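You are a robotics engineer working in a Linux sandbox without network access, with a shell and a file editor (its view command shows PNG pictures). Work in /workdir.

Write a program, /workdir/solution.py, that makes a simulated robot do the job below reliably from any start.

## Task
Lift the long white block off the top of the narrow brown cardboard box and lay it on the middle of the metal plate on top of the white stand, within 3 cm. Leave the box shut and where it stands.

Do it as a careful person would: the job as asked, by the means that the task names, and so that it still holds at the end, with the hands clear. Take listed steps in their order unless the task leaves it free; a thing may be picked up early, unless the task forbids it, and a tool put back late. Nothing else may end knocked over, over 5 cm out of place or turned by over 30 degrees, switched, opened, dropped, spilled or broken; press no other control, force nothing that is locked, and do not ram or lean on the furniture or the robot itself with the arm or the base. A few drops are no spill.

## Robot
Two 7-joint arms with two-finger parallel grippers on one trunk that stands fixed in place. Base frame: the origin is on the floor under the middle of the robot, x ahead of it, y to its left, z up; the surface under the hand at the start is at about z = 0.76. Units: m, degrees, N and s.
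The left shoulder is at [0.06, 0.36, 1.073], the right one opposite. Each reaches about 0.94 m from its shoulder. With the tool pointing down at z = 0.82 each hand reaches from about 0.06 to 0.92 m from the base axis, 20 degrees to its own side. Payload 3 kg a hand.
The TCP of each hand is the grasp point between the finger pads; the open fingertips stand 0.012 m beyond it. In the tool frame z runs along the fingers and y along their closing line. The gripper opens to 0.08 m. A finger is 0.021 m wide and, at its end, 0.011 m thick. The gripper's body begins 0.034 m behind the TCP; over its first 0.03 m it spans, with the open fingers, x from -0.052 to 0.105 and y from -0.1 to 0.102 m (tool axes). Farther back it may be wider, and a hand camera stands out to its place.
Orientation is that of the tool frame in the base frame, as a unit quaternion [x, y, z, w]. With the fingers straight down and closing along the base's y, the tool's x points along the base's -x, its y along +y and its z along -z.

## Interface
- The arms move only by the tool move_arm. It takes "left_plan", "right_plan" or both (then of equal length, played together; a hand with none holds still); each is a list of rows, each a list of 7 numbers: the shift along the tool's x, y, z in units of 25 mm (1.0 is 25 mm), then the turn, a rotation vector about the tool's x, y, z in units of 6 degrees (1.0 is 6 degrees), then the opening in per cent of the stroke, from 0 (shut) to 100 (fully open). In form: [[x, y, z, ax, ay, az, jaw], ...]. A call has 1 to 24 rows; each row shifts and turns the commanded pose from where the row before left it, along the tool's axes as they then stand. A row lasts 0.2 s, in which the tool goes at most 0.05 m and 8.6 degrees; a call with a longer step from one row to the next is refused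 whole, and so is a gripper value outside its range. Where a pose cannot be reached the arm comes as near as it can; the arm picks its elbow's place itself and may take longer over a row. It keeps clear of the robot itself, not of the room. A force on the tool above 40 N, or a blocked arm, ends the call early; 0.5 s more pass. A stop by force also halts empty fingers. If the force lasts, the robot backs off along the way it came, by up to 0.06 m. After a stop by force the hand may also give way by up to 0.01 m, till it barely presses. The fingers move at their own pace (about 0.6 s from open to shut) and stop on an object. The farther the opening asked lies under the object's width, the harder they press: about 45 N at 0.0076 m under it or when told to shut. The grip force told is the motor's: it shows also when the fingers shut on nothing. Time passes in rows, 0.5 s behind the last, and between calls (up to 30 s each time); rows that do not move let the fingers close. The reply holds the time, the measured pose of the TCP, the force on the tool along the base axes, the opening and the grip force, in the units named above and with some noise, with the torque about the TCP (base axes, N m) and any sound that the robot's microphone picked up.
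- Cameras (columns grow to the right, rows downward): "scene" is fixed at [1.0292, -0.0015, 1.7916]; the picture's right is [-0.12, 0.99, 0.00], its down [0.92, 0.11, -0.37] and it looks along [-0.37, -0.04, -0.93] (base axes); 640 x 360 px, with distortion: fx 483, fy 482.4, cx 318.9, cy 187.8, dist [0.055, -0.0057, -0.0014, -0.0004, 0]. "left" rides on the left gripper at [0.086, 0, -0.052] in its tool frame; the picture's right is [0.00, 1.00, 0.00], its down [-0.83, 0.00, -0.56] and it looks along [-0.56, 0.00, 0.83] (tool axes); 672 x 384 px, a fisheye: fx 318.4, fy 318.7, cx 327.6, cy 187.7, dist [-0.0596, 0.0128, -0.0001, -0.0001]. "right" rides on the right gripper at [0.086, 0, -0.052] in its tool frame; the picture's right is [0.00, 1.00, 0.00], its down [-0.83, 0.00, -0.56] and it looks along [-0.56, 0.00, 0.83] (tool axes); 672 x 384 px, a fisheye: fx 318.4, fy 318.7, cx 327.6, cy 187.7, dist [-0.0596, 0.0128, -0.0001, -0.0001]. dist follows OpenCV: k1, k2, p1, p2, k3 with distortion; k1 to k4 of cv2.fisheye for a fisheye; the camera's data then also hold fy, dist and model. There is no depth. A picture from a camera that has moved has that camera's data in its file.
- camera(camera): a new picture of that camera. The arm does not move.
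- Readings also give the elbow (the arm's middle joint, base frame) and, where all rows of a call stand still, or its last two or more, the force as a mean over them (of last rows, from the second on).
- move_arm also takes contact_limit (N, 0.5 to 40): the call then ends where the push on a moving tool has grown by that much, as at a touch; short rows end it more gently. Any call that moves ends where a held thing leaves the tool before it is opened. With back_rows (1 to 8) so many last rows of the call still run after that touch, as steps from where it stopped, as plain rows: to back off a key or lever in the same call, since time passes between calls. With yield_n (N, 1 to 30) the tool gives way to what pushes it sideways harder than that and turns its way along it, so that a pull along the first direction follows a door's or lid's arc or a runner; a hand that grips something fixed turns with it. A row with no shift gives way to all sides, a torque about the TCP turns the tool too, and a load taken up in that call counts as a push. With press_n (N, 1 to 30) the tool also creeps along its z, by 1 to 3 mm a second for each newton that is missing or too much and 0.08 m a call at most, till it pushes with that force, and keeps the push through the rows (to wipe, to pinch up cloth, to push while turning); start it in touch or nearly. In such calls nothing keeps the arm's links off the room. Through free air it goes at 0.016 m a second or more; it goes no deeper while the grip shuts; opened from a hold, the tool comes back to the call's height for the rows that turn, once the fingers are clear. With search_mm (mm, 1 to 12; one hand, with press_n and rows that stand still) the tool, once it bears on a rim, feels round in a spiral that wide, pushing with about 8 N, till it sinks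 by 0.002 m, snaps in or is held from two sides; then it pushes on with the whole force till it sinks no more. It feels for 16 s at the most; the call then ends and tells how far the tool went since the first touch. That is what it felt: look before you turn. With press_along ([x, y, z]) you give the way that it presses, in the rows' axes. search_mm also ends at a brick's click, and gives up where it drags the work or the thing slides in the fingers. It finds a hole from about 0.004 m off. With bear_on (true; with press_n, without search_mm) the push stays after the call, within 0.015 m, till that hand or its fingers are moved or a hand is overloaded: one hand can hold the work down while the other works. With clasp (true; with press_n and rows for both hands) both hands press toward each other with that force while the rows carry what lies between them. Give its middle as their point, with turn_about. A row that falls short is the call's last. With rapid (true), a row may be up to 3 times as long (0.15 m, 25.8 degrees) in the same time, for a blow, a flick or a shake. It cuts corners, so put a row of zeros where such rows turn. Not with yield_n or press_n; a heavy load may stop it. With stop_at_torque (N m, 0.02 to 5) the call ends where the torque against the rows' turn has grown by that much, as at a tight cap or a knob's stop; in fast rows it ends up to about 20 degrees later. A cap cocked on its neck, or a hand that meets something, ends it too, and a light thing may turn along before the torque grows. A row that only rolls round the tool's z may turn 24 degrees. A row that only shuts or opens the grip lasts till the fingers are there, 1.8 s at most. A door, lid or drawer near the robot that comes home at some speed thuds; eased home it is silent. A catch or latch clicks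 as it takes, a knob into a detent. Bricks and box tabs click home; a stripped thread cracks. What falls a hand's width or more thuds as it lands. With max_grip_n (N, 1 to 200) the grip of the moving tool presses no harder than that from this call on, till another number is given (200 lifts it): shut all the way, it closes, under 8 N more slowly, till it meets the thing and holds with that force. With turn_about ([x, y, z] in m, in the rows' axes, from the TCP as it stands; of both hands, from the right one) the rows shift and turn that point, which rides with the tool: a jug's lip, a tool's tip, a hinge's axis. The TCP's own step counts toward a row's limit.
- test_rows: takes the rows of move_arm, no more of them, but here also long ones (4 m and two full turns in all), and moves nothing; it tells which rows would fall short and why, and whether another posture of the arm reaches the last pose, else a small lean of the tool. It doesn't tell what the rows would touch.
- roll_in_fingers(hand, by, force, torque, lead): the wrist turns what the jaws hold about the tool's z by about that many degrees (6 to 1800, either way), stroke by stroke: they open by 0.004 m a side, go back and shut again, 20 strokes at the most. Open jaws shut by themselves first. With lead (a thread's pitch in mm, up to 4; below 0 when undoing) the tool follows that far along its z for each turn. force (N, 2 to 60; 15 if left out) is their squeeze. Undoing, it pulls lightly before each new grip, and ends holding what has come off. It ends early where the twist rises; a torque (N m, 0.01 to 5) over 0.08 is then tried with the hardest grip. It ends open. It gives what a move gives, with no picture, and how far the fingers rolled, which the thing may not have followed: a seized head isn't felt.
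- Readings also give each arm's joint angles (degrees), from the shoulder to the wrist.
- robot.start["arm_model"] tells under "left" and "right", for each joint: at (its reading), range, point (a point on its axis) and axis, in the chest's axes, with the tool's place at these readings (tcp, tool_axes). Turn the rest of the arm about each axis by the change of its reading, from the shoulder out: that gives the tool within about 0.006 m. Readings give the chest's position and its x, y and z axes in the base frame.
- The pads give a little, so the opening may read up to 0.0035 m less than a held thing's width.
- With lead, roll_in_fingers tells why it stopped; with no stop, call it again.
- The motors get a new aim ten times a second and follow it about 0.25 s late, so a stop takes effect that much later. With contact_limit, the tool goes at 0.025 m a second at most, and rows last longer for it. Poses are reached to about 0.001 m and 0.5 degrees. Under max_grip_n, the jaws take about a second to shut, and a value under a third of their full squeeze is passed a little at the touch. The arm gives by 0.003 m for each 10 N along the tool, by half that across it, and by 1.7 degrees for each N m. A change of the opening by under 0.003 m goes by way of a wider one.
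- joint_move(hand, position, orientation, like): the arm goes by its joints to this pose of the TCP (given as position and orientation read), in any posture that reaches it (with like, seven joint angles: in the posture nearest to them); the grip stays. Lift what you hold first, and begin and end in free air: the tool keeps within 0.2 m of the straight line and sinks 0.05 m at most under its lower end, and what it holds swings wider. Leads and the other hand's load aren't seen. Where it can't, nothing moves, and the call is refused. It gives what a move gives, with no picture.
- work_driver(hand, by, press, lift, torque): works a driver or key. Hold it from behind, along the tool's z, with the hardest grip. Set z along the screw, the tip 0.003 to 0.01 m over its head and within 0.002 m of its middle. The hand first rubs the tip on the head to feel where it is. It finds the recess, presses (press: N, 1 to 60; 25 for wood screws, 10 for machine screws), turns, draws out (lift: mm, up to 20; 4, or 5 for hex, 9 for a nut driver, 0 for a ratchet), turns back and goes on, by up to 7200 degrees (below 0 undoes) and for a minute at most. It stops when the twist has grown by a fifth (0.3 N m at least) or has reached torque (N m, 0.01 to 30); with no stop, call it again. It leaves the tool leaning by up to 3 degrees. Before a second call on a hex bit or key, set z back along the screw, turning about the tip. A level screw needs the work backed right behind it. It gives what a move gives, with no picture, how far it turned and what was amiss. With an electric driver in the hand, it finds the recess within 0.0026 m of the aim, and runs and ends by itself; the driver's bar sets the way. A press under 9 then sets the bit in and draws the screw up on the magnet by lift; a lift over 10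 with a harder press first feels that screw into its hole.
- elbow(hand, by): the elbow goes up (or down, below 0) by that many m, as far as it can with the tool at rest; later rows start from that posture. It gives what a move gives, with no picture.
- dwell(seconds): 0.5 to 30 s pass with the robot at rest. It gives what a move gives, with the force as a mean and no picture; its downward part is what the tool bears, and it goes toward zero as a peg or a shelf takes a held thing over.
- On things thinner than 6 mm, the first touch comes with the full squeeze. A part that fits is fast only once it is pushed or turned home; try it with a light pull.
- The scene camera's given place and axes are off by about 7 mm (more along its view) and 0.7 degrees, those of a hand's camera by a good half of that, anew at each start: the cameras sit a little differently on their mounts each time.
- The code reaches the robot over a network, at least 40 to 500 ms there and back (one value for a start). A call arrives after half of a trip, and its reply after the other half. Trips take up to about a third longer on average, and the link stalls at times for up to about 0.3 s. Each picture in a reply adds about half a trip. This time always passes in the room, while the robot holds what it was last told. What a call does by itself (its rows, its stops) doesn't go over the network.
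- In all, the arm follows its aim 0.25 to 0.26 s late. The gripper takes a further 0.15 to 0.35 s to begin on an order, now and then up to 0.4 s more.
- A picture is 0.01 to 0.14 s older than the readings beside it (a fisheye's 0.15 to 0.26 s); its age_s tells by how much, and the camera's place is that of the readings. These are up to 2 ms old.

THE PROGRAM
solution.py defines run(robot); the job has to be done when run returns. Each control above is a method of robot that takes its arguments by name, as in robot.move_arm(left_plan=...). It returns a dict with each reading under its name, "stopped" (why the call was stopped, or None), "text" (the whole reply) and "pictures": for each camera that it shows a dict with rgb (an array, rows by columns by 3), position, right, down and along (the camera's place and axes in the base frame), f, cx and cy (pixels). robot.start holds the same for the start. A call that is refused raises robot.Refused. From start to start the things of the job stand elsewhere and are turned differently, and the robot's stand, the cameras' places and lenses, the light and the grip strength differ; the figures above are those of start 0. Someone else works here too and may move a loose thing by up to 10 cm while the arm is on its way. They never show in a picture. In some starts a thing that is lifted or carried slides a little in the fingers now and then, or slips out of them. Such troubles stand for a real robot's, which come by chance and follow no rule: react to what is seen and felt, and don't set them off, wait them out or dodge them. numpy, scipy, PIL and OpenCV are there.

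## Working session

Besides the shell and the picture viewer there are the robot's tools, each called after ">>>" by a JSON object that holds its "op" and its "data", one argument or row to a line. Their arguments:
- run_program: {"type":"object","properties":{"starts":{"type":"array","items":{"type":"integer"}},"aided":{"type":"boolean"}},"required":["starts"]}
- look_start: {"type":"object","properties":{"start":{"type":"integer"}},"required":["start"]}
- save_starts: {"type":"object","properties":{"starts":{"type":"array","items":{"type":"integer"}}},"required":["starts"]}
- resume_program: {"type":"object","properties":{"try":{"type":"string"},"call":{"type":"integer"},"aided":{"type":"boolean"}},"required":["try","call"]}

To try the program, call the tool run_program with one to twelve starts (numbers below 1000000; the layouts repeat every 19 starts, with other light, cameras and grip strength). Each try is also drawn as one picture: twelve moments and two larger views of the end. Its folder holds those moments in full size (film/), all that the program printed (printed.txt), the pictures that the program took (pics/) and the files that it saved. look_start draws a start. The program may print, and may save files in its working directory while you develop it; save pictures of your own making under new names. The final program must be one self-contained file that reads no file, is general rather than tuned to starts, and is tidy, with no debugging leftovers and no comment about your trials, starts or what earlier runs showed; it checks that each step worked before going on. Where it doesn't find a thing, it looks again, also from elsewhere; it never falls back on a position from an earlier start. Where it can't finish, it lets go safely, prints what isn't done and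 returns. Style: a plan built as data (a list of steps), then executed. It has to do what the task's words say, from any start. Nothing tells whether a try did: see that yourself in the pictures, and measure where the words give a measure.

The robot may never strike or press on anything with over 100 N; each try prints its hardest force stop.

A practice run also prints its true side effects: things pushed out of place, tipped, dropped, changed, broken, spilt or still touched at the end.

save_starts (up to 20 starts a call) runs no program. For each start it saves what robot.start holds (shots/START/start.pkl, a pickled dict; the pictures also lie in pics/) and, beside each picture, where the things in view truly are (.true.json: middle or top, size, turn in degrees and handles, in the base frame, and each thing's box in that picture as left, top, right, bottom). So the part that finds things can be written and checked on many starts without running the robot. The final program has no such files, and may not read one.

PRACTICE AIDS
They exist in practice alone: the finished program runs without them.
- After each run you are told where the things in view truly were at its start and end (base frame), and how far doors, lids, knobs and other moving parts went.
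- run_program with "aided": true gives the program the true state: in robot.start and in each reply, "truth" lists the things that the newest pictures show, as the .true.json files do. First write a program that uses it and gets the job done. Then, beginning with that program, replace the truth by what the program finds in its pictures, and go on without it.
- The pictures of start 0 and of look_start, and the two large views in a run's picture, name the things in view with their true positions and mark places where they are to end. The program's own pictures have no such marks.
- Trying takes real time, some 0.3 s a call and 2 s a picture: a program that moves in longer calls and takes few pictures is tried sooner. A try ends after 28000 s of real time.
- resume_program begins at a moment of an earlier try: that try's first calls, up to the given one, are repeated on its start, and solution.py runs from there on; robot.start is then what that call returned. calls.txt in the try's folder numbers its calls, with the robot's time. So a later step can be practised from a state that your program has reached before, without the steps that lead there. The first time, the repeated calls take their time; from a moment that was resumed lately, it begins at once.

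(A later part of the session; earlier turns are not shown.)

```bash
cd /workdir && wc -l main.py devtail.py && cat main.py
```

```text
  709 main.py
   34 devtail.py
  743 total
"""Lift the white block off the cardboard box and lay it on the middle of the stand's plate.

The plate is near the end of the arm's reach, so the hand leans forward with its camera on
top, where it looks straight down. The block is soft and is held lightly.
Lengths are in m and angles in degrees; a heading is a direction in the floor's plane.
"""
from collections import namedtuple

import cv2
import numpy as np
from scipy.spatial import cKDTree
from scipy.spatial.transform import Rotation

UP = np.array([0.0, 0.0, 1.0])
TABLE_Z = 0.76

# The shapes of the things. The plate's marks are given from its middle, as x + iy.
LENGTH, WIDTH, THICKNESS = 0.117, 0.024, 0.016
LID_SIZE = (0.196, 0.071)
STAND_SIZE, STAND_AHEAD = (0.30, 0.25), 0.053
SCREWS = [0.060 + 0.058j, -0.051 - 0.058j, 0.060 - 0.058j, -0.051 + 0.058j]
HOLES = [0.0096 + 0.0305 * np.exp(1j * np.radians(a)) for a in range(30, 360, 60)]

# The robot.
LEAN = 33.0         # of the fingers from the vertical
REACH = 0.898       # from the shoulder to the TCP at that lean, with a little to spare
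TIP_DROP = 0.0158   # from the TCP down to the fingers' lowest edge at that lean
AJAR, OPEN = 68, 100
GRIP_N, TOUCH_N = 8, 2.5

GOOD_ENOUGH, ALLOWED = 0.018, 0.03
MAX_SETBACKS = 10

Seen = namedtuple("Seen", "middle heading size score")  # a level rectangle: a thing's top
Grip = namedtuple("Grip", "point heading")
Step = namedtuple("Step", "name action again")


class Setback(Exception):
    """A step did not have its effect."""


# ---------------------------------------------------------------- geometry

def axes_of(heading):
    c, s = np.cos(np.radians(heading)), np.sin(np.radians(heading))
    return np.array([c, s, 0.0]), np.array([-s, c, 0.0])


def wrapped(angle):
    return (angle + 180) % 360 - 180


def apart(a, b):
    """The distance between two points as seen from above."""
    return float(np.linalg.norm((a - b)[:2]))


def at_height(point, z):
    return np.array([point[0], point[1], z])


def patch(middle, heading, along, across):
    u, v = axes_of(heading)
    return middle + np.asarray(along)[:, None, None] * u + np.asarray(across)[None, :, None] * v


def over(thing, points, margin=0.0):
    """Which points lie in the thing's outline as seen from above."""
    local = (points - thing.middle) @ np.transpose(axes_of(thing.heading))
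    return np.all(np.abs(local) < np.array(thing.size) / 2 + margin, axis=-1)


def orientation(heading, lean):
    return Rotation.from_euler("ZYX", [heading, -lean, 180], degrees=True)


def grid(xs, ys, zs):
    return np.stack(np.meshgrid(xs, ys, zs), -1).reshape(-1, 3)


# Points on the half-open fingers, the gripper's body and its camera, in the tool's axes.
HAND_POINTS = np.vstack([
    grid([-0.0105, 0.0105], [-0.039, -0.027, 0.027, 0.039], [0.012]),
    grid([-0.015, 0.015], [-0.06, 0.06], [-0.015]),
    grid(np.linspace(-0.052, 0.035, 8), np.linspace(-0.102, 0.102, 15), [-0.034, -0.07, -0.11]),
    grid(np.linspace(0.035, 0.105, 8), np.linspace(-0.03, 0.03, 5), [-0.034, -0.07]),
])


# ---------------------------------------------------------------- seeing

class View:
    """A picture with its camera: maps between pixels and the base frame."""

    def __init__(self, picture):
        self.rgb = np.ascontiguousarray(picture["rgb"], dtype=np.uint8)
        self.levels = self.rgb.astype(np.float32)
        self.place = np.array(picture["position"], float)
        self.axes = np.array([picture[k] for k in ("right", "down", "along")], float)
        self.focal = np.array([picture["f"], picture.get("fy", picture["f"])], float)
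        self.centre = np.array([picture["cx"], picture["cy"]], float)
        self.dist = np.array(picture.get("dist", np.zeros(5)), float)
        self.fisheye = picture.get("model") == "fisheye"

    def pixels(self, points):
        v = (points - self.place) @ self.axes.T
        if self.fisheye:
            r = np.hypot(v[..., 0], v[..., 1]) + 1e-12
            angle = np.arctan2(r, v[..., 2])
            bent = angle * np.polyval([*self.dist[3::-1], 1.0], angle ** 2)
            xy = v[..., :2] * (bent / r)[..., None]
        else:
            k1, k2, p1, p2, k3 = self.dist
            x, y = (np.clip(v[..., i] / np.maximum(v[..., 2], 1e-6), -1.5, 1.5) for i in (0, 1))
            r2 = x * x + y * y
            gain = np.polyval([k3, k2, k1, 1.0], r2)
            xy = np.stack([x * gain + 2 * p1 * x * y + p2 * (r2 + 2 * x * x),
                           y * gain + 2 * p2 * x * y + p1 * (r2 + 2 * y * y)], -1)
        return xy * self.focal + self.centre

    def slopes(self, pixels):
        """How far each pixel's ray runs in x and y for each metre that it falls."""
        xy = ((np.asarray(pixels, float) - self.centre) / self.focal).reshape(-1, 1, 2)
        undistort = cv2.fisheye.undistortPoints if self.fisheye else cv2.undistortPoints
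        xy = undistort(xy, np.eye(3), self.dist).reshape(-1, 2)
        rays = np.column_stack([xy, np.ones(len(xy))]) @ self.axes
        return rays[:, :2] / np.maximum(-rays[:, 2:], 1e-3)

    def point(self, slope, depth):
        return self.place + depth * np.array([slope[0], slope[1], -1.0])

    def colours(self, points):
        return cv2.remap(self.levels, self.pixels(points).astype(np.float32), None, cv2.INTER_LINEAR)


def dark_spots(view):
    """Pixels of the small dark spots that have a light surface all round them."""
    grey = view.levels.mean(2)
    contrast = np.zeros_like(grey)
    for radius in (3, 5, 8, 12, 18):
        ring = cv2.circle(np.zeros((2 * radius + 1,) * 2, np.uint8), (radius, radius), radius, 1)
        around = cv2.erode(cv2.GaussianBlur(grey, (0, 0), 0.6), ring)
        inside = cv2.GaussianBlur(grey, (0, 0), radius / 4)
        contrast = np.maximum(contrast, (around - inside) * (around > 70))
    rows, cols = np.nonzero((contrast == cv2.dilate(contrast, np.ones((7, 7)))) & (contrast > 5))
    return np.column_stack([cols, rows])[np.argsort(-contrast[rows, cols])[:90]]


def plate_in(view):
    """The plate, known by its four screws and its ring of holes; None if it isn't seen."""
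    pixels = dark_spots(view)
    if len(pixels) < 6:
        return None
    slopes = view.slopes(pixels)
    spots, tree, marks = slopes @ [1, 1j], cKDTree(slopes), np.array(SCREWS + HOLES)
    first, second = np.nonzero(~np.eye(len(spots), dtype=bool))
    best, plate = 5.5, None
    for a, b in (SCREWS[:2], SCREWS[2:]):
        gain = (spots[first] - spots[second]) / (a - b)
        height = view.place[2] - 1 / (np.abs(gain) + 1e-9) - TABLE_Z
        likely = (height > 0.06) & (height < 0.28)
        if not likely.any():
            continue
        gain = gain[likely, None]
        expected = spots[first[likely], None] + gain * (marks - a)
        miss, nearest = tree.query(np.stack([expected.real, expected.imag], -1))
        miss /= 0.004 * np.abs(gain) + 1 / view.focal[0]
        scores = np.clip(1 - miss ** 2, 0, None).sum(1)
        k = scores.argmax()
        if scores[k] > best:
            best, hit = scores[k], miss[k] < 1
            scale, origin = np.polyfit(marks[hit], spots[nearest[k][hit]], 1)
            middle = view.point([origin.real, origin.imag], 1 / abs(scale))
            plate = Seen(middle, np.degrees(np.angle(scale)), (0.18, 0.18), best)
    return plate


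def light_outlines(view):
    """The outlines, in pixels, of what is whiter than each of many thresholds, leads left out."""
    white = cv2.GaussianBlur(view.rgb.min(2), (0, 0), 0.7)
    lead = int(np.clip(0.003 * view.focal[0] / (view.place[2] - TABLE_Z), 2, 6)) * 2 + 1
    white = cv2.morphologyEx(white, cv2.MORPH_OPEN, np.ones((lead, lead), np.uint8))
    for threshold in range(60, 255, 8):
        mask = (white > threshold).astype(np.uint8)
        for outline in cv2.findContours(mask, cv2.RETR_LIST, cv2.CHAIN_APPROX_NONE)[0]:
            if len(outline) > 60 and cv2.contourArea(outline, True) < 0:
                yield outline[:, 0]


def is_white(view, bar):
    strip = view.colours(patch(bar.middle, bar.heading, np.linspace(-0.045, 0.045, 30), [-0.003, 0.003]))
    colour = np.median(strip.reshape(-1, 3), 0)
    return colour.max() > 130 and colour.min() > 0.7 * colour.max() and strip.min(-1).std() < 15


def white_bars(view):
    """White blobs of the block's shape. Its length gives their height; the score is how
    many thresholds show them."""
    pixel, groups = 1 / view.focal[0], []
    for outline in light_outlines(view):
        slopes = view.slopes(outline).astype(np.float32)
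        slope, (long, short), heading = cv2.minAreaRect(slopes)
        if long < short:
            long, short, heading = short, long, heading + 90
        depth = LENGTH / (long + pixel)
        bar = Seen(view.point(slope, depth), heading, (LENGTH, short * depth), 1)
        if (0.012 < bar.size[1] < 0.042 and -0.05 < bar.middle[2] - TABLE_Z < 0.26
                and cv2.contourArea(slopes) > 0.8 * long * short):
            for place, group in groups:
                if np.linalg.norm(np.subtract(slope, place)) < 0.15 * long:
                    group.append(bar)
                    break
            else:
                groups.append((slope, [bar]))
    bars = [group[len(group) // 2]._replace(score=len(group)) for _, group in groups]
    return [bar for bar in bars if bar.score >= 2 and is_white(view, bar)]


def rectangle_in(view, near, size, span, step):
    """The best outline of that size on the level of near and within span of it. It is found
    by its edges alone, so also white on white."""
    half_l, half_w, n = (round(x / step) for x in (size[0] / 2, size[1] / 2, span))
    along, across = (np.arange(-n - half - 4, n + half + 5) * step for half in (half_l, half_w))
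    beyond = np.hypot(*np.mgrid[-n:n + 1, -n:n + 1]) > n

    def edges(image, dx, dy):
        change = cv2.Sobel(cv2.blur(image, (1, 7) if dx else (7, 1)), -1, dx, dy)
        change = np.linalg.norm(change, axis=2)
        return change / (change + 48)

    def shifted(image, i, j):
        return image[half_l + 4 + i:, half_w + 4 + j:][:2 * n + 1, :2 * n + 1]

    best = Seen(near, 0.0, size, -np.inf)
    for heading in np.arange(-90, 90, 3.0):
        image = view.colours(patch(near, heading, along, across))
        side, end = edges(image, 1, 0), edges(image, 0, 1)
        sides = cv2.dilate(cv2.blur(side, (1, 2 * half_l - 8)), np.ones((1, 2)))
        ends = cv2.dilate(cv2.blur(end, (2 * half_w - 8, 1)), np.ones((3, 1)))
        clutter = cv2.blur(np.maximum(side, end), (2 * half_w - 9, 2 * half_l - 9))
        rim = (shifted(sides, 0, half_w) * shifted(sides, 0, -half_w)
               * shifted(ends, half_l, 0) * shifted(ends, -half_l, 0))
        score = np.abs(rim) ** 0.25 - shifted(clutter, 0, 0) - beyond
        i, j = np.unravel_index(score.argmax(), score.shape)
        if score[i, j] > best.score:
            u, v = axes_of(heading)
            best = Seen(near + step * ((i - n) * u + (j - n) * v), heading, size, float(score[i, j]))
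    return best


def held_end(view, tcp, heading, width):
    """The far end of the held block's top, from the TCP (ahead, left, up); None if it isn't
    seen. The block's width gives its distance from the camera."""
    u, v = axes_of(heading)
    seed, ends = tuple(view.pixels(tcp + 0.02 * u).tolist()), []
    for outline in light_outlines(view):
        if cv2.pointPolygonTest(outline, seed, False) > 0:
            slopes = view.slopes(outline)
            ahead, left = slopes @ u[:2], slopes @ v[:2]
            tip = left[ahead > ahead.max() - 0.08]
            slope = ahead.max() * u + (tip.max() + tip.min()) / 2 * v
            end = view.point(slope, width / (np.ptp(tip) + 1 / view.focal[0])) - tcp
            if abs(end[2]) < 0.045 and abs(end @ v) < 0.025:
                ends.append([end @ u, end @ v, end[2]])
    return np.median(ends, 0) if len(ends) >= 2 else None


# ---------------------------------------------------------------- moving

class Arm:
    """One arm. Its heading is counted on past a full turn, as the wrist has to turn."""

    def __init__(self, robot, side):
        self.robot, self.side = robot, side
        self.sign = 1 if side == "left" else -1
        self.shoulder = np.array([0.06, 0.36 * self.sign, 1.073])
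        self.heading, self.jaw = 180.0 * self.sign, OPEN
        self.note(robot.start)

    def note(self, reply):
        self.position = np.array(reply[self.side + "_position"], float)
        self.turned = Rotation.from_quat(reply[self.side + "_orientation"])
        self.opening = float(reply[self.side + "_gripper_width"])
        self.stopped = reply["stopped"]
        x, y, z = self.turned.apply([1, 0, 0])
        self.heading += wrapped(np.degrees(np.arctan2(y, x)) - self.heading)
        self.lean = np.degrees(np.arcsin(z))

    def outward(self, point):
        """The heading from the shoulder to the point."""
        x, y, _ = point - self.shoulder
        return np.degrees(np.arctan2(y, x))

    def rows(self, targets, heading, lean, step, turn):
        """Rows along straight lines through the targets; the hand turns on the first."""
        rows, start, turned = [], self.position, self.turned
        angles, goal = np.array([self.heading, self.lean]), np.array([heading, lean])
        for target in targets:
            n = int(np.ceil(max(np.linalg.norm(target - start) / step, np.abs(goal - angles).sum() / turn, 1)))
            for k in range(1, n + 1):
                after = orientation(*(angles + (goal - angles) * k / n))
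                shift = turned.inv().apply((target - start) / n) / 0.025
                twist = (turned.inv() * after).as_rotvec(degrees=True) / 6
                rows.append([*shift.tolist(), *twist.tolist(), self.jaw])
                turned = after
            start, angles = target, goal
        return rows

    def can_reach(self, targets, heading):
        rows = self.rows(targets, heading, LEAN, step=0.15, turn=30)
        return "every row is in reach" in self.robot.test_rows(**{self.side + "_plan": rows})["text"]

    def play(self, rows, **options):
        """Runs the rows; false if something stopped them."""
        for i in range(0, len(rows), 24):
            self.note(self.robot.move_arm(**{self.side + "_plan": rows[i:i + 24]}, **options))
            if self.stopped:
                return False
        return True

    def go(self, *targets, heading=None, lean=LEAN, step=0.04):
        """Moves through free air and checks that the hand has arrived."""
        heading = self.heading if heading is None else heading
        if not self.play(self.rows(targets, heading, lean, step, turn=7)):
            raise Setback(self.stopped)
        if np.linalg.norm(self.position - targets[-1]) > 0.012 or abs(self.heading - heading) > 6:
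            raise Setback("the hand fell short of its aim")

    def feel_down(self, z, force=TOUCH_N):
        """Sinks slowly toward that height; true if something ended it on the way."""
< truncated lines 336-380 >
... and self.block.middle[2] > self.plate.middle[2]

    def safe_z(self):
        """A height at which the empty hand passes over everything."""
        return self.plate_z() + 0.08 if self.plate else TABLE_Z + 0.36

    def lowest_z(self, point, heading):
        """How low the TCP may go there before the hand meets a thing that stands over the block."""
        hand = orientation(heading, LEAN).apply(HAND_POINTS)
        z = TABLE_Z
        for thing in (self.stand(), self.lid):
            if thing and thing.middle[2] > self.block.middle[2]:
                inside = over(thing, point + hand, margin=0.006)
                if inside.any():
                    z = max(z, thing.middle[2] + 0.006 - hand[inside, 2].min())
        return z

    # Getting about and looking.

    def get_ready(self, arm):
        """Takes the other hand aside and turns this one's camera to the front."""
        if self.ready and arm is self.arm:
            return
        if self.ready:
            self.arm.go(at_height(self.arm.position, TABLE_Z + 0.40))
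        idle = self.arms[arm is self.arms[0]]
        idle.go(np.array([0.42, 0.46 * idle.sign, TABLE_Z + 0.44]), lean=0)
        self.arm = arm
        arm.go(np.array([0.56, 0.24 * arm.sign, TABLE_Z + 0.39]), heading=0, lean=0)
        self.ready = True

    def route(self, target):
        """Up, across and down, as far as these are needed."""
        here, z = self.arm.position, self.safe_z()
        up = [at_height(here, z)] if here[2] < z - 0.01 else []
        across = [at_height(target, z)] if target[2] < z - 0.01 else []
        return up, across + [target]

    def travel(self, target, heading):
        up, onward = self.route(target)
        if up:
            self.arm.go(*up)
        self.arm.go(*onward, heading=heading)

    def view_of(self, point, z):
        """A picture from straight over the point with the TCP at z; None if out of reach."""
        self.get_ready(self.arm)
        heading = self.arm.outward(point)
        target = at_height(point, z) - 0.05 * axes_of(heading)[0]
        if not self.arm.can_reach([target], heading):
            return None
        self.travel(target, heading)
        return self.arm.look()

    def views(self, spots):
        """Pictures from the fixed camera and from over the spots, then from all over the table."""
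        yield self.arm.look("scene")
        table = [(np.array([x, y, 0.0]), TABLE_Z + 0.38) for x in (0.62, 0.82) for y in (0, -0.22, 0.22)]
        for point, z in spots + table:
            view = self.view_of(point, z)
            if view:
                yield view
                yield self.arm.look("scene")

    def beside_plate(self):
        """Spots from which the plate doesn't glare."""
        u, v = axes_of(self.arm.outward(self.plate.middle))
        return [(self.plate.middle - 0.04 * u + side * 0.13 * v, self.plate_z() + 0.13)
                for side in (self.arm.sign, -self.arm.sign)]

    def block_on_plate(self, view):
        if not view.fisheye or apart(view.place, self.plate.middle) > 0.2:
            return None
        block = rectangle_in(view, self.plate.middle + THICKNESS * UP, (LENGTH, WIDTH), 0.085, 0.001)
        return block if block.score > 0.55 and is_white(view, block) else None

    def block_in(self, view, near=None, within=0.35):
        """The likeliest block in the picture, leaving out the stand's own white edges."""
        stand, bars = self.stand(), []
        for bar in white_bars(view):
            ray = bar.middle - view.place
            at_top = view.place + ray * (stand.middle[2] - view.place[2]) / ray[2]
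            if (not over(stand, np.array([bar.middle, at_top]), margin=0.005).any()
                    and all(apart(bar.middle, place) > 0.03 for place in self.mistaken)):
                bars.append(bar)
        if near is None:
            bars = [bar for bar in bars if bar.middle[2] > TABLE_Z + 0.05 and bar.score >= 3]
        else:
            bars = [bar for bar in bars if apart(bar.middle, near) < within]
        if bars:
            return max(bars, key=lambda bar: bar.score)
        return self.block_on_plate(view) if self.grip else None

    def measure_lid(self):
        for z in (TABLE_Z + 0.36, TABLE_Z + 0.43):
            view = self.view_of(self.first_seen, z)
            lid = view and rectangle_in(view, self.first_seen - THICKNESS * UP, LID_SIZE, 0.12, 0.002)
            if lid and lid.score > 0.3:
                return lid
        raise Setback("the box isn't seen")

    def choose_grip(self):
        """As near the block's middle as the reach to the plate and the things about it allow."""
        arm, block = self.arm, self.block
        outward = arm.outward(block.middle)
        headings = [h for h in block.heading % 180 + 180 * np.arange(-3, 3) if -70 < (h - outward) * arm.sign < 290]
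        headings.sort(key=lambda h: abs(wrapped(h - outward)) + 0.2 * abs(h - arm.heading))
        least = float(np.clip(apart(arm.shoulder, self.plate.middle) - REACH, 0, 0.045))
        for heading in headings:
            for back in np.linspace(least, 0.046, 5):
                point = block.middle - back * axes_of(heading)[0]
                if (self.lowest_z(point, heading) < point[2]
                        and arm.can_reach([at_height(point, self.safe_z()), point], heading)):
                    return Grip(point, heading)
        raise Setback("the hand can't get at the block where it lies")

    def set_down(self, z):
        """Lowers the block till it rests, with the TCP at about z, and lets go of it."""
        arm = self.arm
        for force in (TOUCH_N, 1.6 * TOUCH_N, 2.4 * TOUCH_N):
            touched = arm.feel_down(z - 0.025, force)
            if not arm.holds():
                raise Setback("the block slipped out")
            if not touched:
                raise Setback("there is nothing under the block")
            if arm.position[2] < z + 0.005:
                break
        arm.set_jaws(AJAR)
        if arm.opening < 0.04:
            raise Setback("the fingers did not open")
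        arm.go(arm.position + 0.04 * UP, step=0.02)

    def empty_hand(self):
        """Lays a block that is still held back where it was taken from."""
        arm = self.arm
        if arm.jaw == 0:
            arm.note(self.robot.dwell(seconds=0.5))
        if arm.holds():
            z = max(arm.position[2], self.grip.point[2] + 0.01)
            arm.go(at_height(self.grip.point, z), heading=self.grip.heading, step=0.025)
            self.set_down(self.grip.point[2])
        if arm.jaw == 0:
            arm.set_jaws(AJAR)

    # The steps.

    def find_plate(self):
        for views in (map(View, self.robot.start["pictures"].values()), self.views([])):
            for view in views:
                self.plate = plate_in(view)
                if self.plate:
                    return
        raise Setback("the plate isn't seen")

    def choose_arm(self):
        self.get_ready(min(self.arms, key=lambda arm: apart(arm.shoulder, self.plate.middle)))

    def measure_plate(self):
        outward = axes_of(self.arm.outward(self.plate.middle))[0]
        for back, height in ((0.015, 0.14), (0.06, 0.12), (0.04, 0.19)):
            view = self.view_of(self.plate.middle - back * outward, self.plate_z() + height)
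            plate = view and plate_in(view)
            if plate:
                self.plate = plate
                return
        raise Setback("the plate isn't seen from near by")

    def find_block(self):
        self.empty_hand()
        near, spots = None, []
        if self.block:
            near = self.arm.position if self.grip else self.block.middle
            spots = [(near, self.safe_z() + 0.08)] + self.beside_plate()
        for view in self.views(spots):
            block = self.block_in(view, near)
            if block:
                self.block = block
                if self.first_seen is None:
                    self.first_seen = block.middle
                return
        self.mistaken = []
        raise Setback("the block isn't seen")

    def measure_block(self):
        """Looks at the block from high over it; the box is measured if it may be in the way."""
        if self.on_plate():
            return
        for z in (self.safe_z() + 0.01, self.safe_z() + 0.09):
            view = self.view_of(self.block.middle, z)
            block = view and self.block_in(view, self.block.middle, within=0.15)
            if block:
                self.block = block
                if block.middle[2] < self.first_seen[2] - 0.055:
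                    self.lid = self.measure_lid()
                elif not self.on_plate():
                    self.first_seen = block.middle
                return
        self.mistaken.append(self.block.middle)
        raise Setback("the block isn't where it seemed to be")

    def reach_block(self):
        """Looks once more from just over the block, then sinks till the fingertips touch."""
        arm = self.arm
        for _ in range(3):
            grip = self.choose_grip()
            hover = self.block.middle - 0.028 * axes_of(grip.heading)[0] + 0.055 * UP
            hover[2] = max(hover[2], self.lowest_z(hover, grip.heading))
            arm.jaw = AJAR
            if apart(arm.position, hover) < 0.03 and abs(arm.heading - grip.heading) < 10:
                arm.go(hover, heading=grip.heading)
            else:
                self.travel(hover, grip.heading)
            block = self.block_in(arm.look(), self.block.middle, within=0.12)
            if not block and not self.on_plate():
                raise Setback("the block isn't there any more")
            before, self.block = self.block, block or self.block
            if apart(before.middle, self.block.middle) < 0.012:
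                break
        grip = self.choose_grip()
        arm.go(at_height(grip.point, hover[2] - 0.005), heading=grip.heading)
        top = self.block.middle[2] - (self.z_error or 0.0)
        if not arm.feel_down(top - 0.032):
            raise Setback("the fingers found nothing for the block to lie on")
        if arm.position[2] > top + (0.022 if self.z_error is None else 0.009):
            raise Setback("the hand met something over the block")
        touch = arm.position[2]
        arm.go(at_height(grip.point, touch + 0.0015))
        self.grip = Grip(arm.position, grip.heading)

    def grip_block(self):
        arm = self.arm
        arm.set_jaws(0)
        if not arm.holds():
            arm.set_jaws(AJAR)
            raise Setback("the fingers shut on no block")
        if self.z_error is None:
            self.z_error = self.block.middle[2] - (self.grip.point[2] - 0.0015 - TIP_DROP + THICKNESS)

    def lift_block(self):
        """Lifts the block over the plate's level and sees how it sits in the fingers."""
        arm, block = self.arm, self.block
        arm.go(at_height(arm.position, self.plate_z() + TIP_DROP + 0.032), step=0.02)
        if not arm.holds():
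            raise Setback("the block slipped out")
        flat = block.size[1] > (WIDTH + THICKNESS) / 2
        end = held_end(arm.look(), arm.position, arm.heading, WIDTH if flat else THICKNESS)
        planned = block.middle - self.grip.point
        self.held, self.sag = np.array(axes_of(arm.heading)) @ planned, 0.0
        if end is not None:
            rise = end[2] - planned[2]
            self.held, self.sag = np.array([np.hypot(end[0], rise) - LENGTH / 2, end[1]]), abs(rise)
        beyond_reach = apart(arm.shoulder, self.plate.middle) - self.held[0] - REACH
        if (self.sag > 0.014 or beyond_reach > 0.012) and self.regrips < 2:
            self.regrips += 1
            raise Setback("the block has shifted in the fingers")

    def carry_block(self):
        arm = self.arm
        heading = arm.outward(self.plate.middle)
        u, v = axes_of(heading)
        back = max(self.held[0], apart(arm.shoulder, self.plate.middle) - REACH - 0.004)
        aim = self.plate.middle - back * u - self.held[1] * v
        if self.sag > 0.008:
            arm.go(arm.position + self.sag * UP, step=0.02)
        arm.go(at_height(aim, arm.position[2]), heading=heading, step=0.025)
        if not arm.holds():
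            raise Setback("the block slipped out")

    def lay_block(self):
        self.set_down(self.plate_z() + TIP_DROP + 0.0015)

    def check_block(self):
        """Measures how far from the plate's middle the block lies."""
        self.arm.jaw = OPEN
        for point, z in self.beside_plate() + [(self.plate.middle, self.plate_z() + 0.12)]:
            view = self.view_of(point, z)
            block = view and self.block_on_plate(view)
            if block:
                self.block = block
                miss = apart(block.middle, self.plate.middle)
                if miss > (GOOD_ENOUGH if self.regrips < 4 else ALLOWED):
                    self.regrips += 1
                    raise Setback(f"the block lies {miss * 100:.1f} cm off the plate's middle")
                print(f"The block lies {miss * 100:.1f} cm from the plate's middle.")
                return
        raise Setback("the block isn't seen on the plate")

    def withdraw(self):
        arm = self.arm
        if self.ready:
            self.travel(np.array([0.62, 0.24 * arm.sign, TABLE_Z + 0.39]), 0)

    def give_up(self):
        for action in (self.empty_hand, self.withdraw):
            try:
                action()
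            except (Setback, self.robot.Refused) as why:
                print(f"While clearing the hand: {why}.")


# Each step names the one to go back to if it fails.
PLAN = [
    Step("find the plate", Job.find_plate, again="find the plate"),
    Step("choose an arm", Job.choose_arm, again="choose an arm"),
    Step("measure the plate", Job.measure_plate, again="find the plate"),
    Step("find the block", Job.find_block, again="find the block"),
    Step("measure the block", Job.measure_block, again="find the block"),
    Step("reach the block", Job.reach_block, again="find the block"),
    Step("grip the block", Job.grip_block, again="find the block"),
    Step("lift the block", Job.lift_block, again="find the block"),
    Step("carry the block", Job.carry_block, again="find the block"),
    Step("lay the block on the plate", Job.lay_block, again="find the block"),
    Step("check where it lies", Job.check_block, again="find the block"),
    Step("withdraw", Job.withdraw, again="withdraw"),
]


def run(robot):
    job, names = Job(robot), [step.name for step in PLAN]
    at = setbacks = 0
    while at < len(PLAN):
        step = PLAN[at]
        try:
            step.action(job)
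            at += 1
        except (Setback, robot.Refused) as why:
            print(f"Could not {step.name}: {why}.")
            setbacks += 1
            if setbacks > MAX_SETBACKS:
                job.give_up()
                print("Not done: " + ", ".join(names[at:]) + ".")
                return
            at = names.index(step.again)
    print("Done.")
```

```bash
cd /workdir && cat devtail.py && cat data.py && cat mont.py && ls runs && cat t6.py
```

```text
# ---- dev logging
def _log(*a):
    with open("log.txt", "a") as f:
        f.write(" ".join(str(x) for x in a) + "\n")
np.set_printoptions(precision=4, suppress=True, legacy="1.25")
class _Spy:
    def __init__(s, r): s.r = r; s.start = r.start; s.Refused = r.Refused
    def __getattr__(s, n):
        def f(**k):
            r = getattr(s.r, n)(**k)
            tr = [(t["centre"], t["top_z"]) for t in r.get("truth", []) if t["name"] == "white block"]
            side = "left" if "left_plan" in k else "right"
            if n == "move_arm":
                _log("   mv", r["clock"], side[0], r[side + "_position"], r[side + "_gripper_width"], r[side + "_finger_force"], (r["stopped"] or "")[:75], tr)
            elif n == "test_rows":
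                if "every row" not in r["text"]: _log("   test", r["text"][:200])
            else: _log("   " + n, k, tr)
            return r
        return f
def _wrap(st):
    def act(job):
        _log(st.name)
        try: st.action(job)
        except Exception as e: _log("  !!", repr(e)); raise
        finally:
            if st.name.startswith(("find the b", "measure the b", "reach", "check")): _log("  ->", job.block, job.lid or "")
            if st.name.endswith("the plate") and "lay" not in st.name: _log("  ->", job.plate)
            if st.name.startswith("lift"): _log("  -> held", job.held, "sag %.4f" % job.sag, "zerr", job.z_error)
    return st._replace(action=act)
PLAN[:] = [_wrap(s) for s in PLAN]
_run = run
def run(robot): _run(_Spy(robot))
import pickle, json, glob, numpy as np
def load(s):
    d=pickle.load(open(f'shots/{s}/start.pkl','rb')); T={}
    for c in ['scene','left','right']:
        for t in json.load(open(f'shots/{s}/pics/000_{c}.true.json'))['things']: T.setdefault(t['name'],t)
    return d,T
S=sorted(int(p.split('/')[1]) for p in glob.glob('shots/*'))
import cv2
def pic(f):
    d=json.load(open(f[:-4]+'.json')); d['rgb']=cv2.imread(f)[...,::-1].copy(); return d
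import sys, cv2, numpy as np
out=sys.argv[1]; cols=int(sys.argv[2]); sc=float(sys.argv[3])
ims=[]
for f in sys.argv[4:]:
    im=cv2.imread(f); c=np.zeros((384,672,3),np.uint8); c[:im.shape[0],:im.shape[1]]=im[:384,:672]
    cv2.putText(c,'/'.join(f.split('/')[-3::2]),(5,15),0,0.5,(0,255,255),1); ims.append(c)
while len(ims)%cols: ims.append(ims[0]*0)
m=np.vstack([np.hstack(ims[i:i+cols]) for i in range(0,len(ims),cols)])
cv2.imwrite(out,cv2.resize(m,None,fx=sc,fy=sc,interpolation=cv2.INTER_AREA))
002_start3
003_start3
006_start0
006_start1
006_start11
006_start2
007_start10
007_start12
007_start13
007_start14
007_start4
007_start5
007_start6
007_start7
007_start8
007_start9
008_start10
009_start4
import main as X
from data import *
bad=0
for s in S:
    d,T=load(s); B=np.array(T['white block']['centre'])+[0,0,.008]; P=np.array(T['mounting plate']['top'])
    class R: start=d
    j=X.Job(R); j.find_plate(); o=[]
    for c in d['pictures']:
        b=j.block_in(X.View(d['pictures'][c])); o.append(None if b is None else round(X.apart(b.middle,B)*1000))
    if X.apart(j.plate.middle,P)>0.025 or any(x is None or x>25 for x in o): print(s,X.apart(j.plate.middle,P),list(d['pictures']),o)
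for s in [4,5,6,7,8,9,10,12,13,14]:
    fs=sorted(glob.glob(f'runs/007_start{s}/pics/*right.png')); j.plate=X.plate_in(X.View(pic(fs[1])))
    r=[j.block_on_plate(X.View(pic(f))) for f in [fs[1]]+fs[-3:]]
    v=X.View(pic(fs[6])); tcp=v.place-X.orientation(-2,30).apply([0.086,0,-0.052])
    b=j.block_in(X.View(pic(fs[2])))
    l=X.rectangle_in(X.View(pic(fs[2])),b.middle-[0,0,.016],X.LID_SIZE,0.12,0.002)
    print(s,[x and round(x.score,2) for x in r],X.held_end(v,tcp,-2,0.024),round(b.size[1],4),round(b.middle[2]-.891,4),l.middle.round(3),l.heading,round(l.score,2))
```

```bash
cd /workdir && sed -n 330,385p main.py
```

```text
    def feel_down(self, z, force=TOUCH_N):
        """Sinks slowly toward that height; true if something ended it on the way."""
        rows = self.rows([at_height(self.position, z)], self.heading, LEAN, step=0.004, turn=7)
        return not self.play(rows, contact_limit=force)

    def set_jaws(self, opening):
        self.jaw = opening
        self.play([[0, 0, 0, 0, 0, 0, opening]], max_grip_n=GRIP_N)

    def holds(self):
        return self.jaw == 0 and 0.009 < self.opening < 0.032

    def look(self, camera=None):
        camera = camera or self.side
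        return View(self.robot.camera(camera=camera)["pictures"][camera])


# ---------------------------------------------------------------- the job

class Job:
    """The steps, and what has been learnt of the room so far."""

    def __init__(self, robot):
        self.robot = robot
        self.arms = [Arm(robot, "right"), Arm(robot, "left")]
        self.ready = False          # whether the working arm has been turned to its work
        self.plate = self.block = self.lid = None
        self.first_seen = None      # the block's place on the box
        self.mistaken = []          # places where a close look showed no block
        self.z_error = None         # the hand camera's error in height, learnt by touch
        self.grip = None
        self.held = None            # the block's middle from the TCP (ahead, left)
        self.sag = 0.0
        self.regrips = 0

    # What is known of the room.

    def plate_z(self):
        return self.plate.middle[2] - (self.z_error or 0.0)

    def stand(self):
        middle = self.plate.middle + STAND_AHEAD * axes_of(self.plate.heading)[0]
        return Seen(middle, self.plate.heading, STAND_SIZE, self.plate.score)

    def on_plate(self):
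        return over(self.plate, self.block.middle) and self.block.middle[2] > self.plate.middle[2]

    def safe_z(self):
        """A height at which the empty hand passes over everything."""
        return self.plate_z() + 0.08 if self.plate else TABLE_Z + 0.36

    def lowest_z(self, point, heading):
        """How low the TCP may go there before the hand meets a thing that stands over the block."""
        hand = orientation(heading, LEAN).apply(HAND_POINTS)
        z = TABLE_Z
```

>>> {"op": "run_program", "data": {
  "starts": [3,4,10,11],
  "aided": true
}}

```text
start 3: the program ran to its end; ended at 43 s after 29 calls; force stops 0; side effects: none; picture: runs/010_start3/film.png
truly, at the start (base frame, m): white block middle [0.711, 0.048, 0.883]; mounting plate top [0.95, -0.14, 0.928], turned -90.0 degrees; yellow sticky flag middle [0.649, -0.169, 0.779], turned 178.0 degrees; cardboard box lid middle [0.711, 0.054, 0.874], turned to -0.0 degrees (shut 0.0, open 150.0); yellow sticky flag middle [0.585, -0.152, 0.777], turned 85.0 degrees; black board middle [0.684, -0.177, 0.768], turned -92.0 degrees; yellow sticky flag middle [0.624, -0.418, 0.76], turned 138.0 degrees; small screwdriver middle [0.663, -0.494, 0.767], turned -53.0 degrees; flat usb plug middle [0.566, 0.356, 0.764], turned -5.0 degrees; driver bit middle [0.729, -0.499, 0.763], turned -88.0 degrees
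truly, at the end (base frame, m): white block middle [0.949, -0.137, 0.936]; mounting plate top [0.95, -0.14, 0.928], turned -90.0 degrees; yellow sticky flag middle [0.649, -0.169, 0.779], turned 178.0 degrees; yellow sticky flag middle [0.585, -0.152, 0.777], turned 85.0 degrees; black board middle [0.684, -0.177, 0.768], turned -92.0 degrees; cardboard box lid middle [0.711, 0.054, 0.874], turned to -0.0 degrees (shut 0.0, open 150.0); control box power switch middle [0.852, -0.187, 0.796], turned to 9.0 degrees (shut -9.0, open 9.0); yellow sticky flag middle [0.624, -0.418, 0.76], turned 138.0 degrees
truly, parts that move: cardboard box lid turns from 0 (shut) to 150 (open) degrees: -0 at the start, -0 to -0 on the way, -0 at the end; self test button slides from 0 (shut) to 2 (open) mm: -0 at the start, -0 to -0 on the way, -0 at the end; home button slides from 0 (shut) to 2 (open) mm: -0 at the start, -0 to -0 on the way, -0 at the end; clear button slides from 0 (shut) to 2 (open) mm: -0 at the start, -0 to -0 on the way, -0 at the end; control box power switch turns from -9 (shut) to 9 (open) degrees: 9 at the start, 9 to 9 on the way, 9 at the end
The block lies 0.5 cm from the plate's middle.
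Done.

start 4: the program ran to its end; ended at 50 s after 29 calls; force stops 0; side effects: none; picture: runs/010_start4/film.png
truly, at the start (base frame, m): white block middle [0.627, -0.016, 0.883]; mounting plate top [0.9, -0.19, 0.928], turned -90.0 degrees; cardboard box lid middle [0.661, 0.005, 0.874], turned to -0.0 degrees (shut 0.0, open 150.0); cardboard box middle [0.657, 0.005, 0.816], turned -93.0 degrees; yellow sticky flag middle [0.599, -0.219, 0.779], turned 178.0 degrees; black board middle [0.634, -0.227, 0.768], turned -92.0 degrees; yellow sticky flag middle [0.535, -0.202, 0.777], turned 85.0 degrees; usb lead middle [0.666, 0.154, 0.764]; flat usb plug middle [0.516, 0.306, 0.764], turned -5.0 degrees; data plug middle [0.612, 0.305, 0.764], turned 30.0 degrees; yellow sticky flag middle [0.574, -0.468, 0.76], turned 138.0 degrees; data lead middle [0.767, 0.092, 0.766]; white stand middle [0.958, -0.195, 0.844], turned -90.0 degrees; control box middle [0.88, -0.198, 0.798], turned -90.0 degrees; small screwdriver middle [0.613, -0.544, 0.767], turned -53.0 degrees
truly, at the end (base frame, m): white block middle [0.896, -0.19, 0.936]; mounting plate top [0.9, -0.19, 0.928], turned -90.0 degrees; cardboard box lid middle [0.661, 0.005, 0.874], turned to -0.0 degrees (shut 0.0, open 150.0); yellow sticky flag middle [0.599, -0.219, 0.779], turned 178.0 degrees; black board middle [0.634, -0.227, 0.768], turned -92.0 degrees; yellow sticky flag middle [0.535, -0.202, 0.777], turned 85.0 degrees; cardboard box middle [0.657, 0.005, 0.816], turned -93.0 degrees; white stand middle [0.958, -0.195, 0.844], turned -90.0 degrees; control box middle [0.88, -0.198, 0.798], turned -90.0 degrees
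truly, parts that move: cardboard box lid turns from 0 (shut) to 150 (open) degrees: -0 at the start, -0 to -0 on the way, -0 at the end; self test button slides from 0 (shut) to 2 (open) mm: -0 at the start, -0 to -0 on the way, -0 at the end; home button slides from 0 (shut) to 2 (open) mm: -0 at the start, -0 to -0 on the way, -0 at the end; clear button slides from 0 (shut) to 2 (open) mm: -0 at the start, -0 to -0 on the way, -0 at the end; control box power switch turns from -9 (shut) to 9 (open) degrees: 9 at the start, 9 to 9 on the way, 9 at the end
The block lies 0.1 cm from the plate's middle.
Done.

start 10: the program ran to its end; ended at 76 s after 48 calls; force stops 0; side effects: none; picture: runs/010_start10/film.png
truly, at the start (base frame, m): white block middle [0.671, -0.014, 0.883]; mounting plate top [0.9, -0.19, 0.928], turned -90.0 degrees; cardboard box lid middle [0.661, 0.005, 0.874], turned to -0.0 degrees (shut 0.0, open 150.0); cardboard box middle [0.657, 0.005, 0.816], turned -93.0 degrees; usb lead middle [0.666, 0.154, 0.764]; data plug middle [0.612, 0.306, 0.764], turned 30.0 degrees; flat usb plug middle [0.516, 0.306, 0.764], turned -5.0 degrees; data lead middle [0.767, 0.093, 0.766]; jog button middle [0.68, 0.42, 0.803], slid to -0.0 (shut 0.0, open 0.003); red stop knob middle [0.742, 0.42, 0.819], slid to 0.0 (shut 0.0, open 0.007); jog pendant middle [0.71, 0.42, 0.78], turned -90.0 degrees
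truly, at the end (base frame, m): white block middle [0.897, -0.19, 0.936]; mounting plate top [0.9, -0.19, 0.928], turned -90.0 degrees; cardboard box lid middle [0.661, 0.005, 0.874], turned to -0.0 degrees (shut 0.0, open 150.0); yellow sticky flag middle [0.599, -0.219, 0.779], turned 178.0 degrees; black board middle [0.634, -0.226, 0.768], turned -92.0 degrees; yellow sticky flag middle [0.535, -0.202, 0.777], turned 85.0 degrees; control box power switch middle [0.802, -0.236, 0.796], turned to 9.0 degrees (shut -9.0, open 9.0); cardboard box middle [0.657, 0.005, 0.816], turned -93.0 degrees; white stand middle [0.958, -0.195, 0.844], turned -90.0 degrees; control box middle [0.88, -0.198, 0.798], turned -90.0 degrees
truly, parts that move: cardboard box lid turns from 0 (shut) to 150 (open) degrees: -0 at the start, -0 to -0 on the way, -0 at the end; jog button slides from 0 (shut) to 3 (open) mm: -0 at the start, -0 to -0 on the way, -0 at the end; red stop knob slides from 0 (shut) to 7 (open) mm: 0 at the start, 0 to 0 on the way, 0 at the end; control box power switch turns from -9 (shut) to 9 (open) degrees: 9 at the start, 9 to 9 on the way, 9 at the end; home button slides from 0 (shut) to 2 (open) mm: -0 at the start, -0 to -0 on the way, -0 at the end; clear button slides from 0 (shut) to 2 (open) mm: -0 at the start, -0 to -0 on the way, -0 at the end; self test button slides from 0 (shut) to 2 (open) mm: -0 at the start, -0 to -0 on the way, -0 at the end
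Could not lift the block: stopped in row 5 (right hand): the held thing left the tool; the commanded pose is now the measured one.
The block lies 0.2 cm from the plate's middle.
Done.

start 11: the program ran to its end; ended at 111 s after 80 calls; force stops 0; side effects: none; picture: runs/010_start11/film.png
truly, at the start (base frame, m): white block middle [0.634, 0.188, 0.883]; mounting plate top [0.9, 0.01, 0.928], turned -90.0 degrees; cardboard box lid middle [0.661, 0.205, 0.874], turned to -0.0 degrees (shut 0.0, open 150.0); cardboard box middle [0.657, 0.205, 0.816], turned -93.0 degrees; yellow sticky flag middle [0.574, -0.268, 0.76], turned 138.0 degrees; flat usb plug middle [0.516, 0.506, 0.764], turned -5.0 degrees; yellow sticky flag middle [0.535, -0.002, 0.777], turned 85.0 degrees; yellow sticky flag middle [0.599, -0.019, 0.779], turned 178.0 degrees; usb lead middle [0.666, 0.354, 0.764]
truly, at the end (base frame, m): white block middle [0.887, 0.02, 0.936]; mounting plate top [0.9, 0.01, 0.928], turned -90.0 degrees; cardboard box lid middle [0.661, 0.205, 0.874], turned to -0.0 degrees (shut 0.0, open 150.0); cardboard box middle [0.657, 0.205, 0.816], turned -93.0 degrees; usb lead middle [0.666, 0.354, 0.764]; data lead middle [0.767, 0.293, 0.766]; eraser middle [0.5, -0.47, 0.766], turned -110.0 degrees
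truly, parts that move: cardboard box lid turns from 0 (shut) to 150 (open) degrees: -0 at the start, -0 to -0 on the way, -0 at the end; self test button slides from 0 (shut) to 2 (open) mm: -0 at the start, -0 to -0 on the way, -0 at the end; home button slides from 0 (shut) to 2 (open) mm: -0 at the start, -0 to -0 on the way, -0 at the end; clear button slides from 0 (shut) to 2 (open) mm: -0 at the start, -0 to -0 on the way, -0 at the end; control box power switch turns from -9 (shut) to 9 (open) degrees: 9 at the start, 9 to 9 on the way, 9 at the end
Could not lift the block: the block has shifted in the fingers.
Could not lift the block: the block has shifted in the fingers.
The block lies 1.3 cm from the plate's middle.
Done.
```

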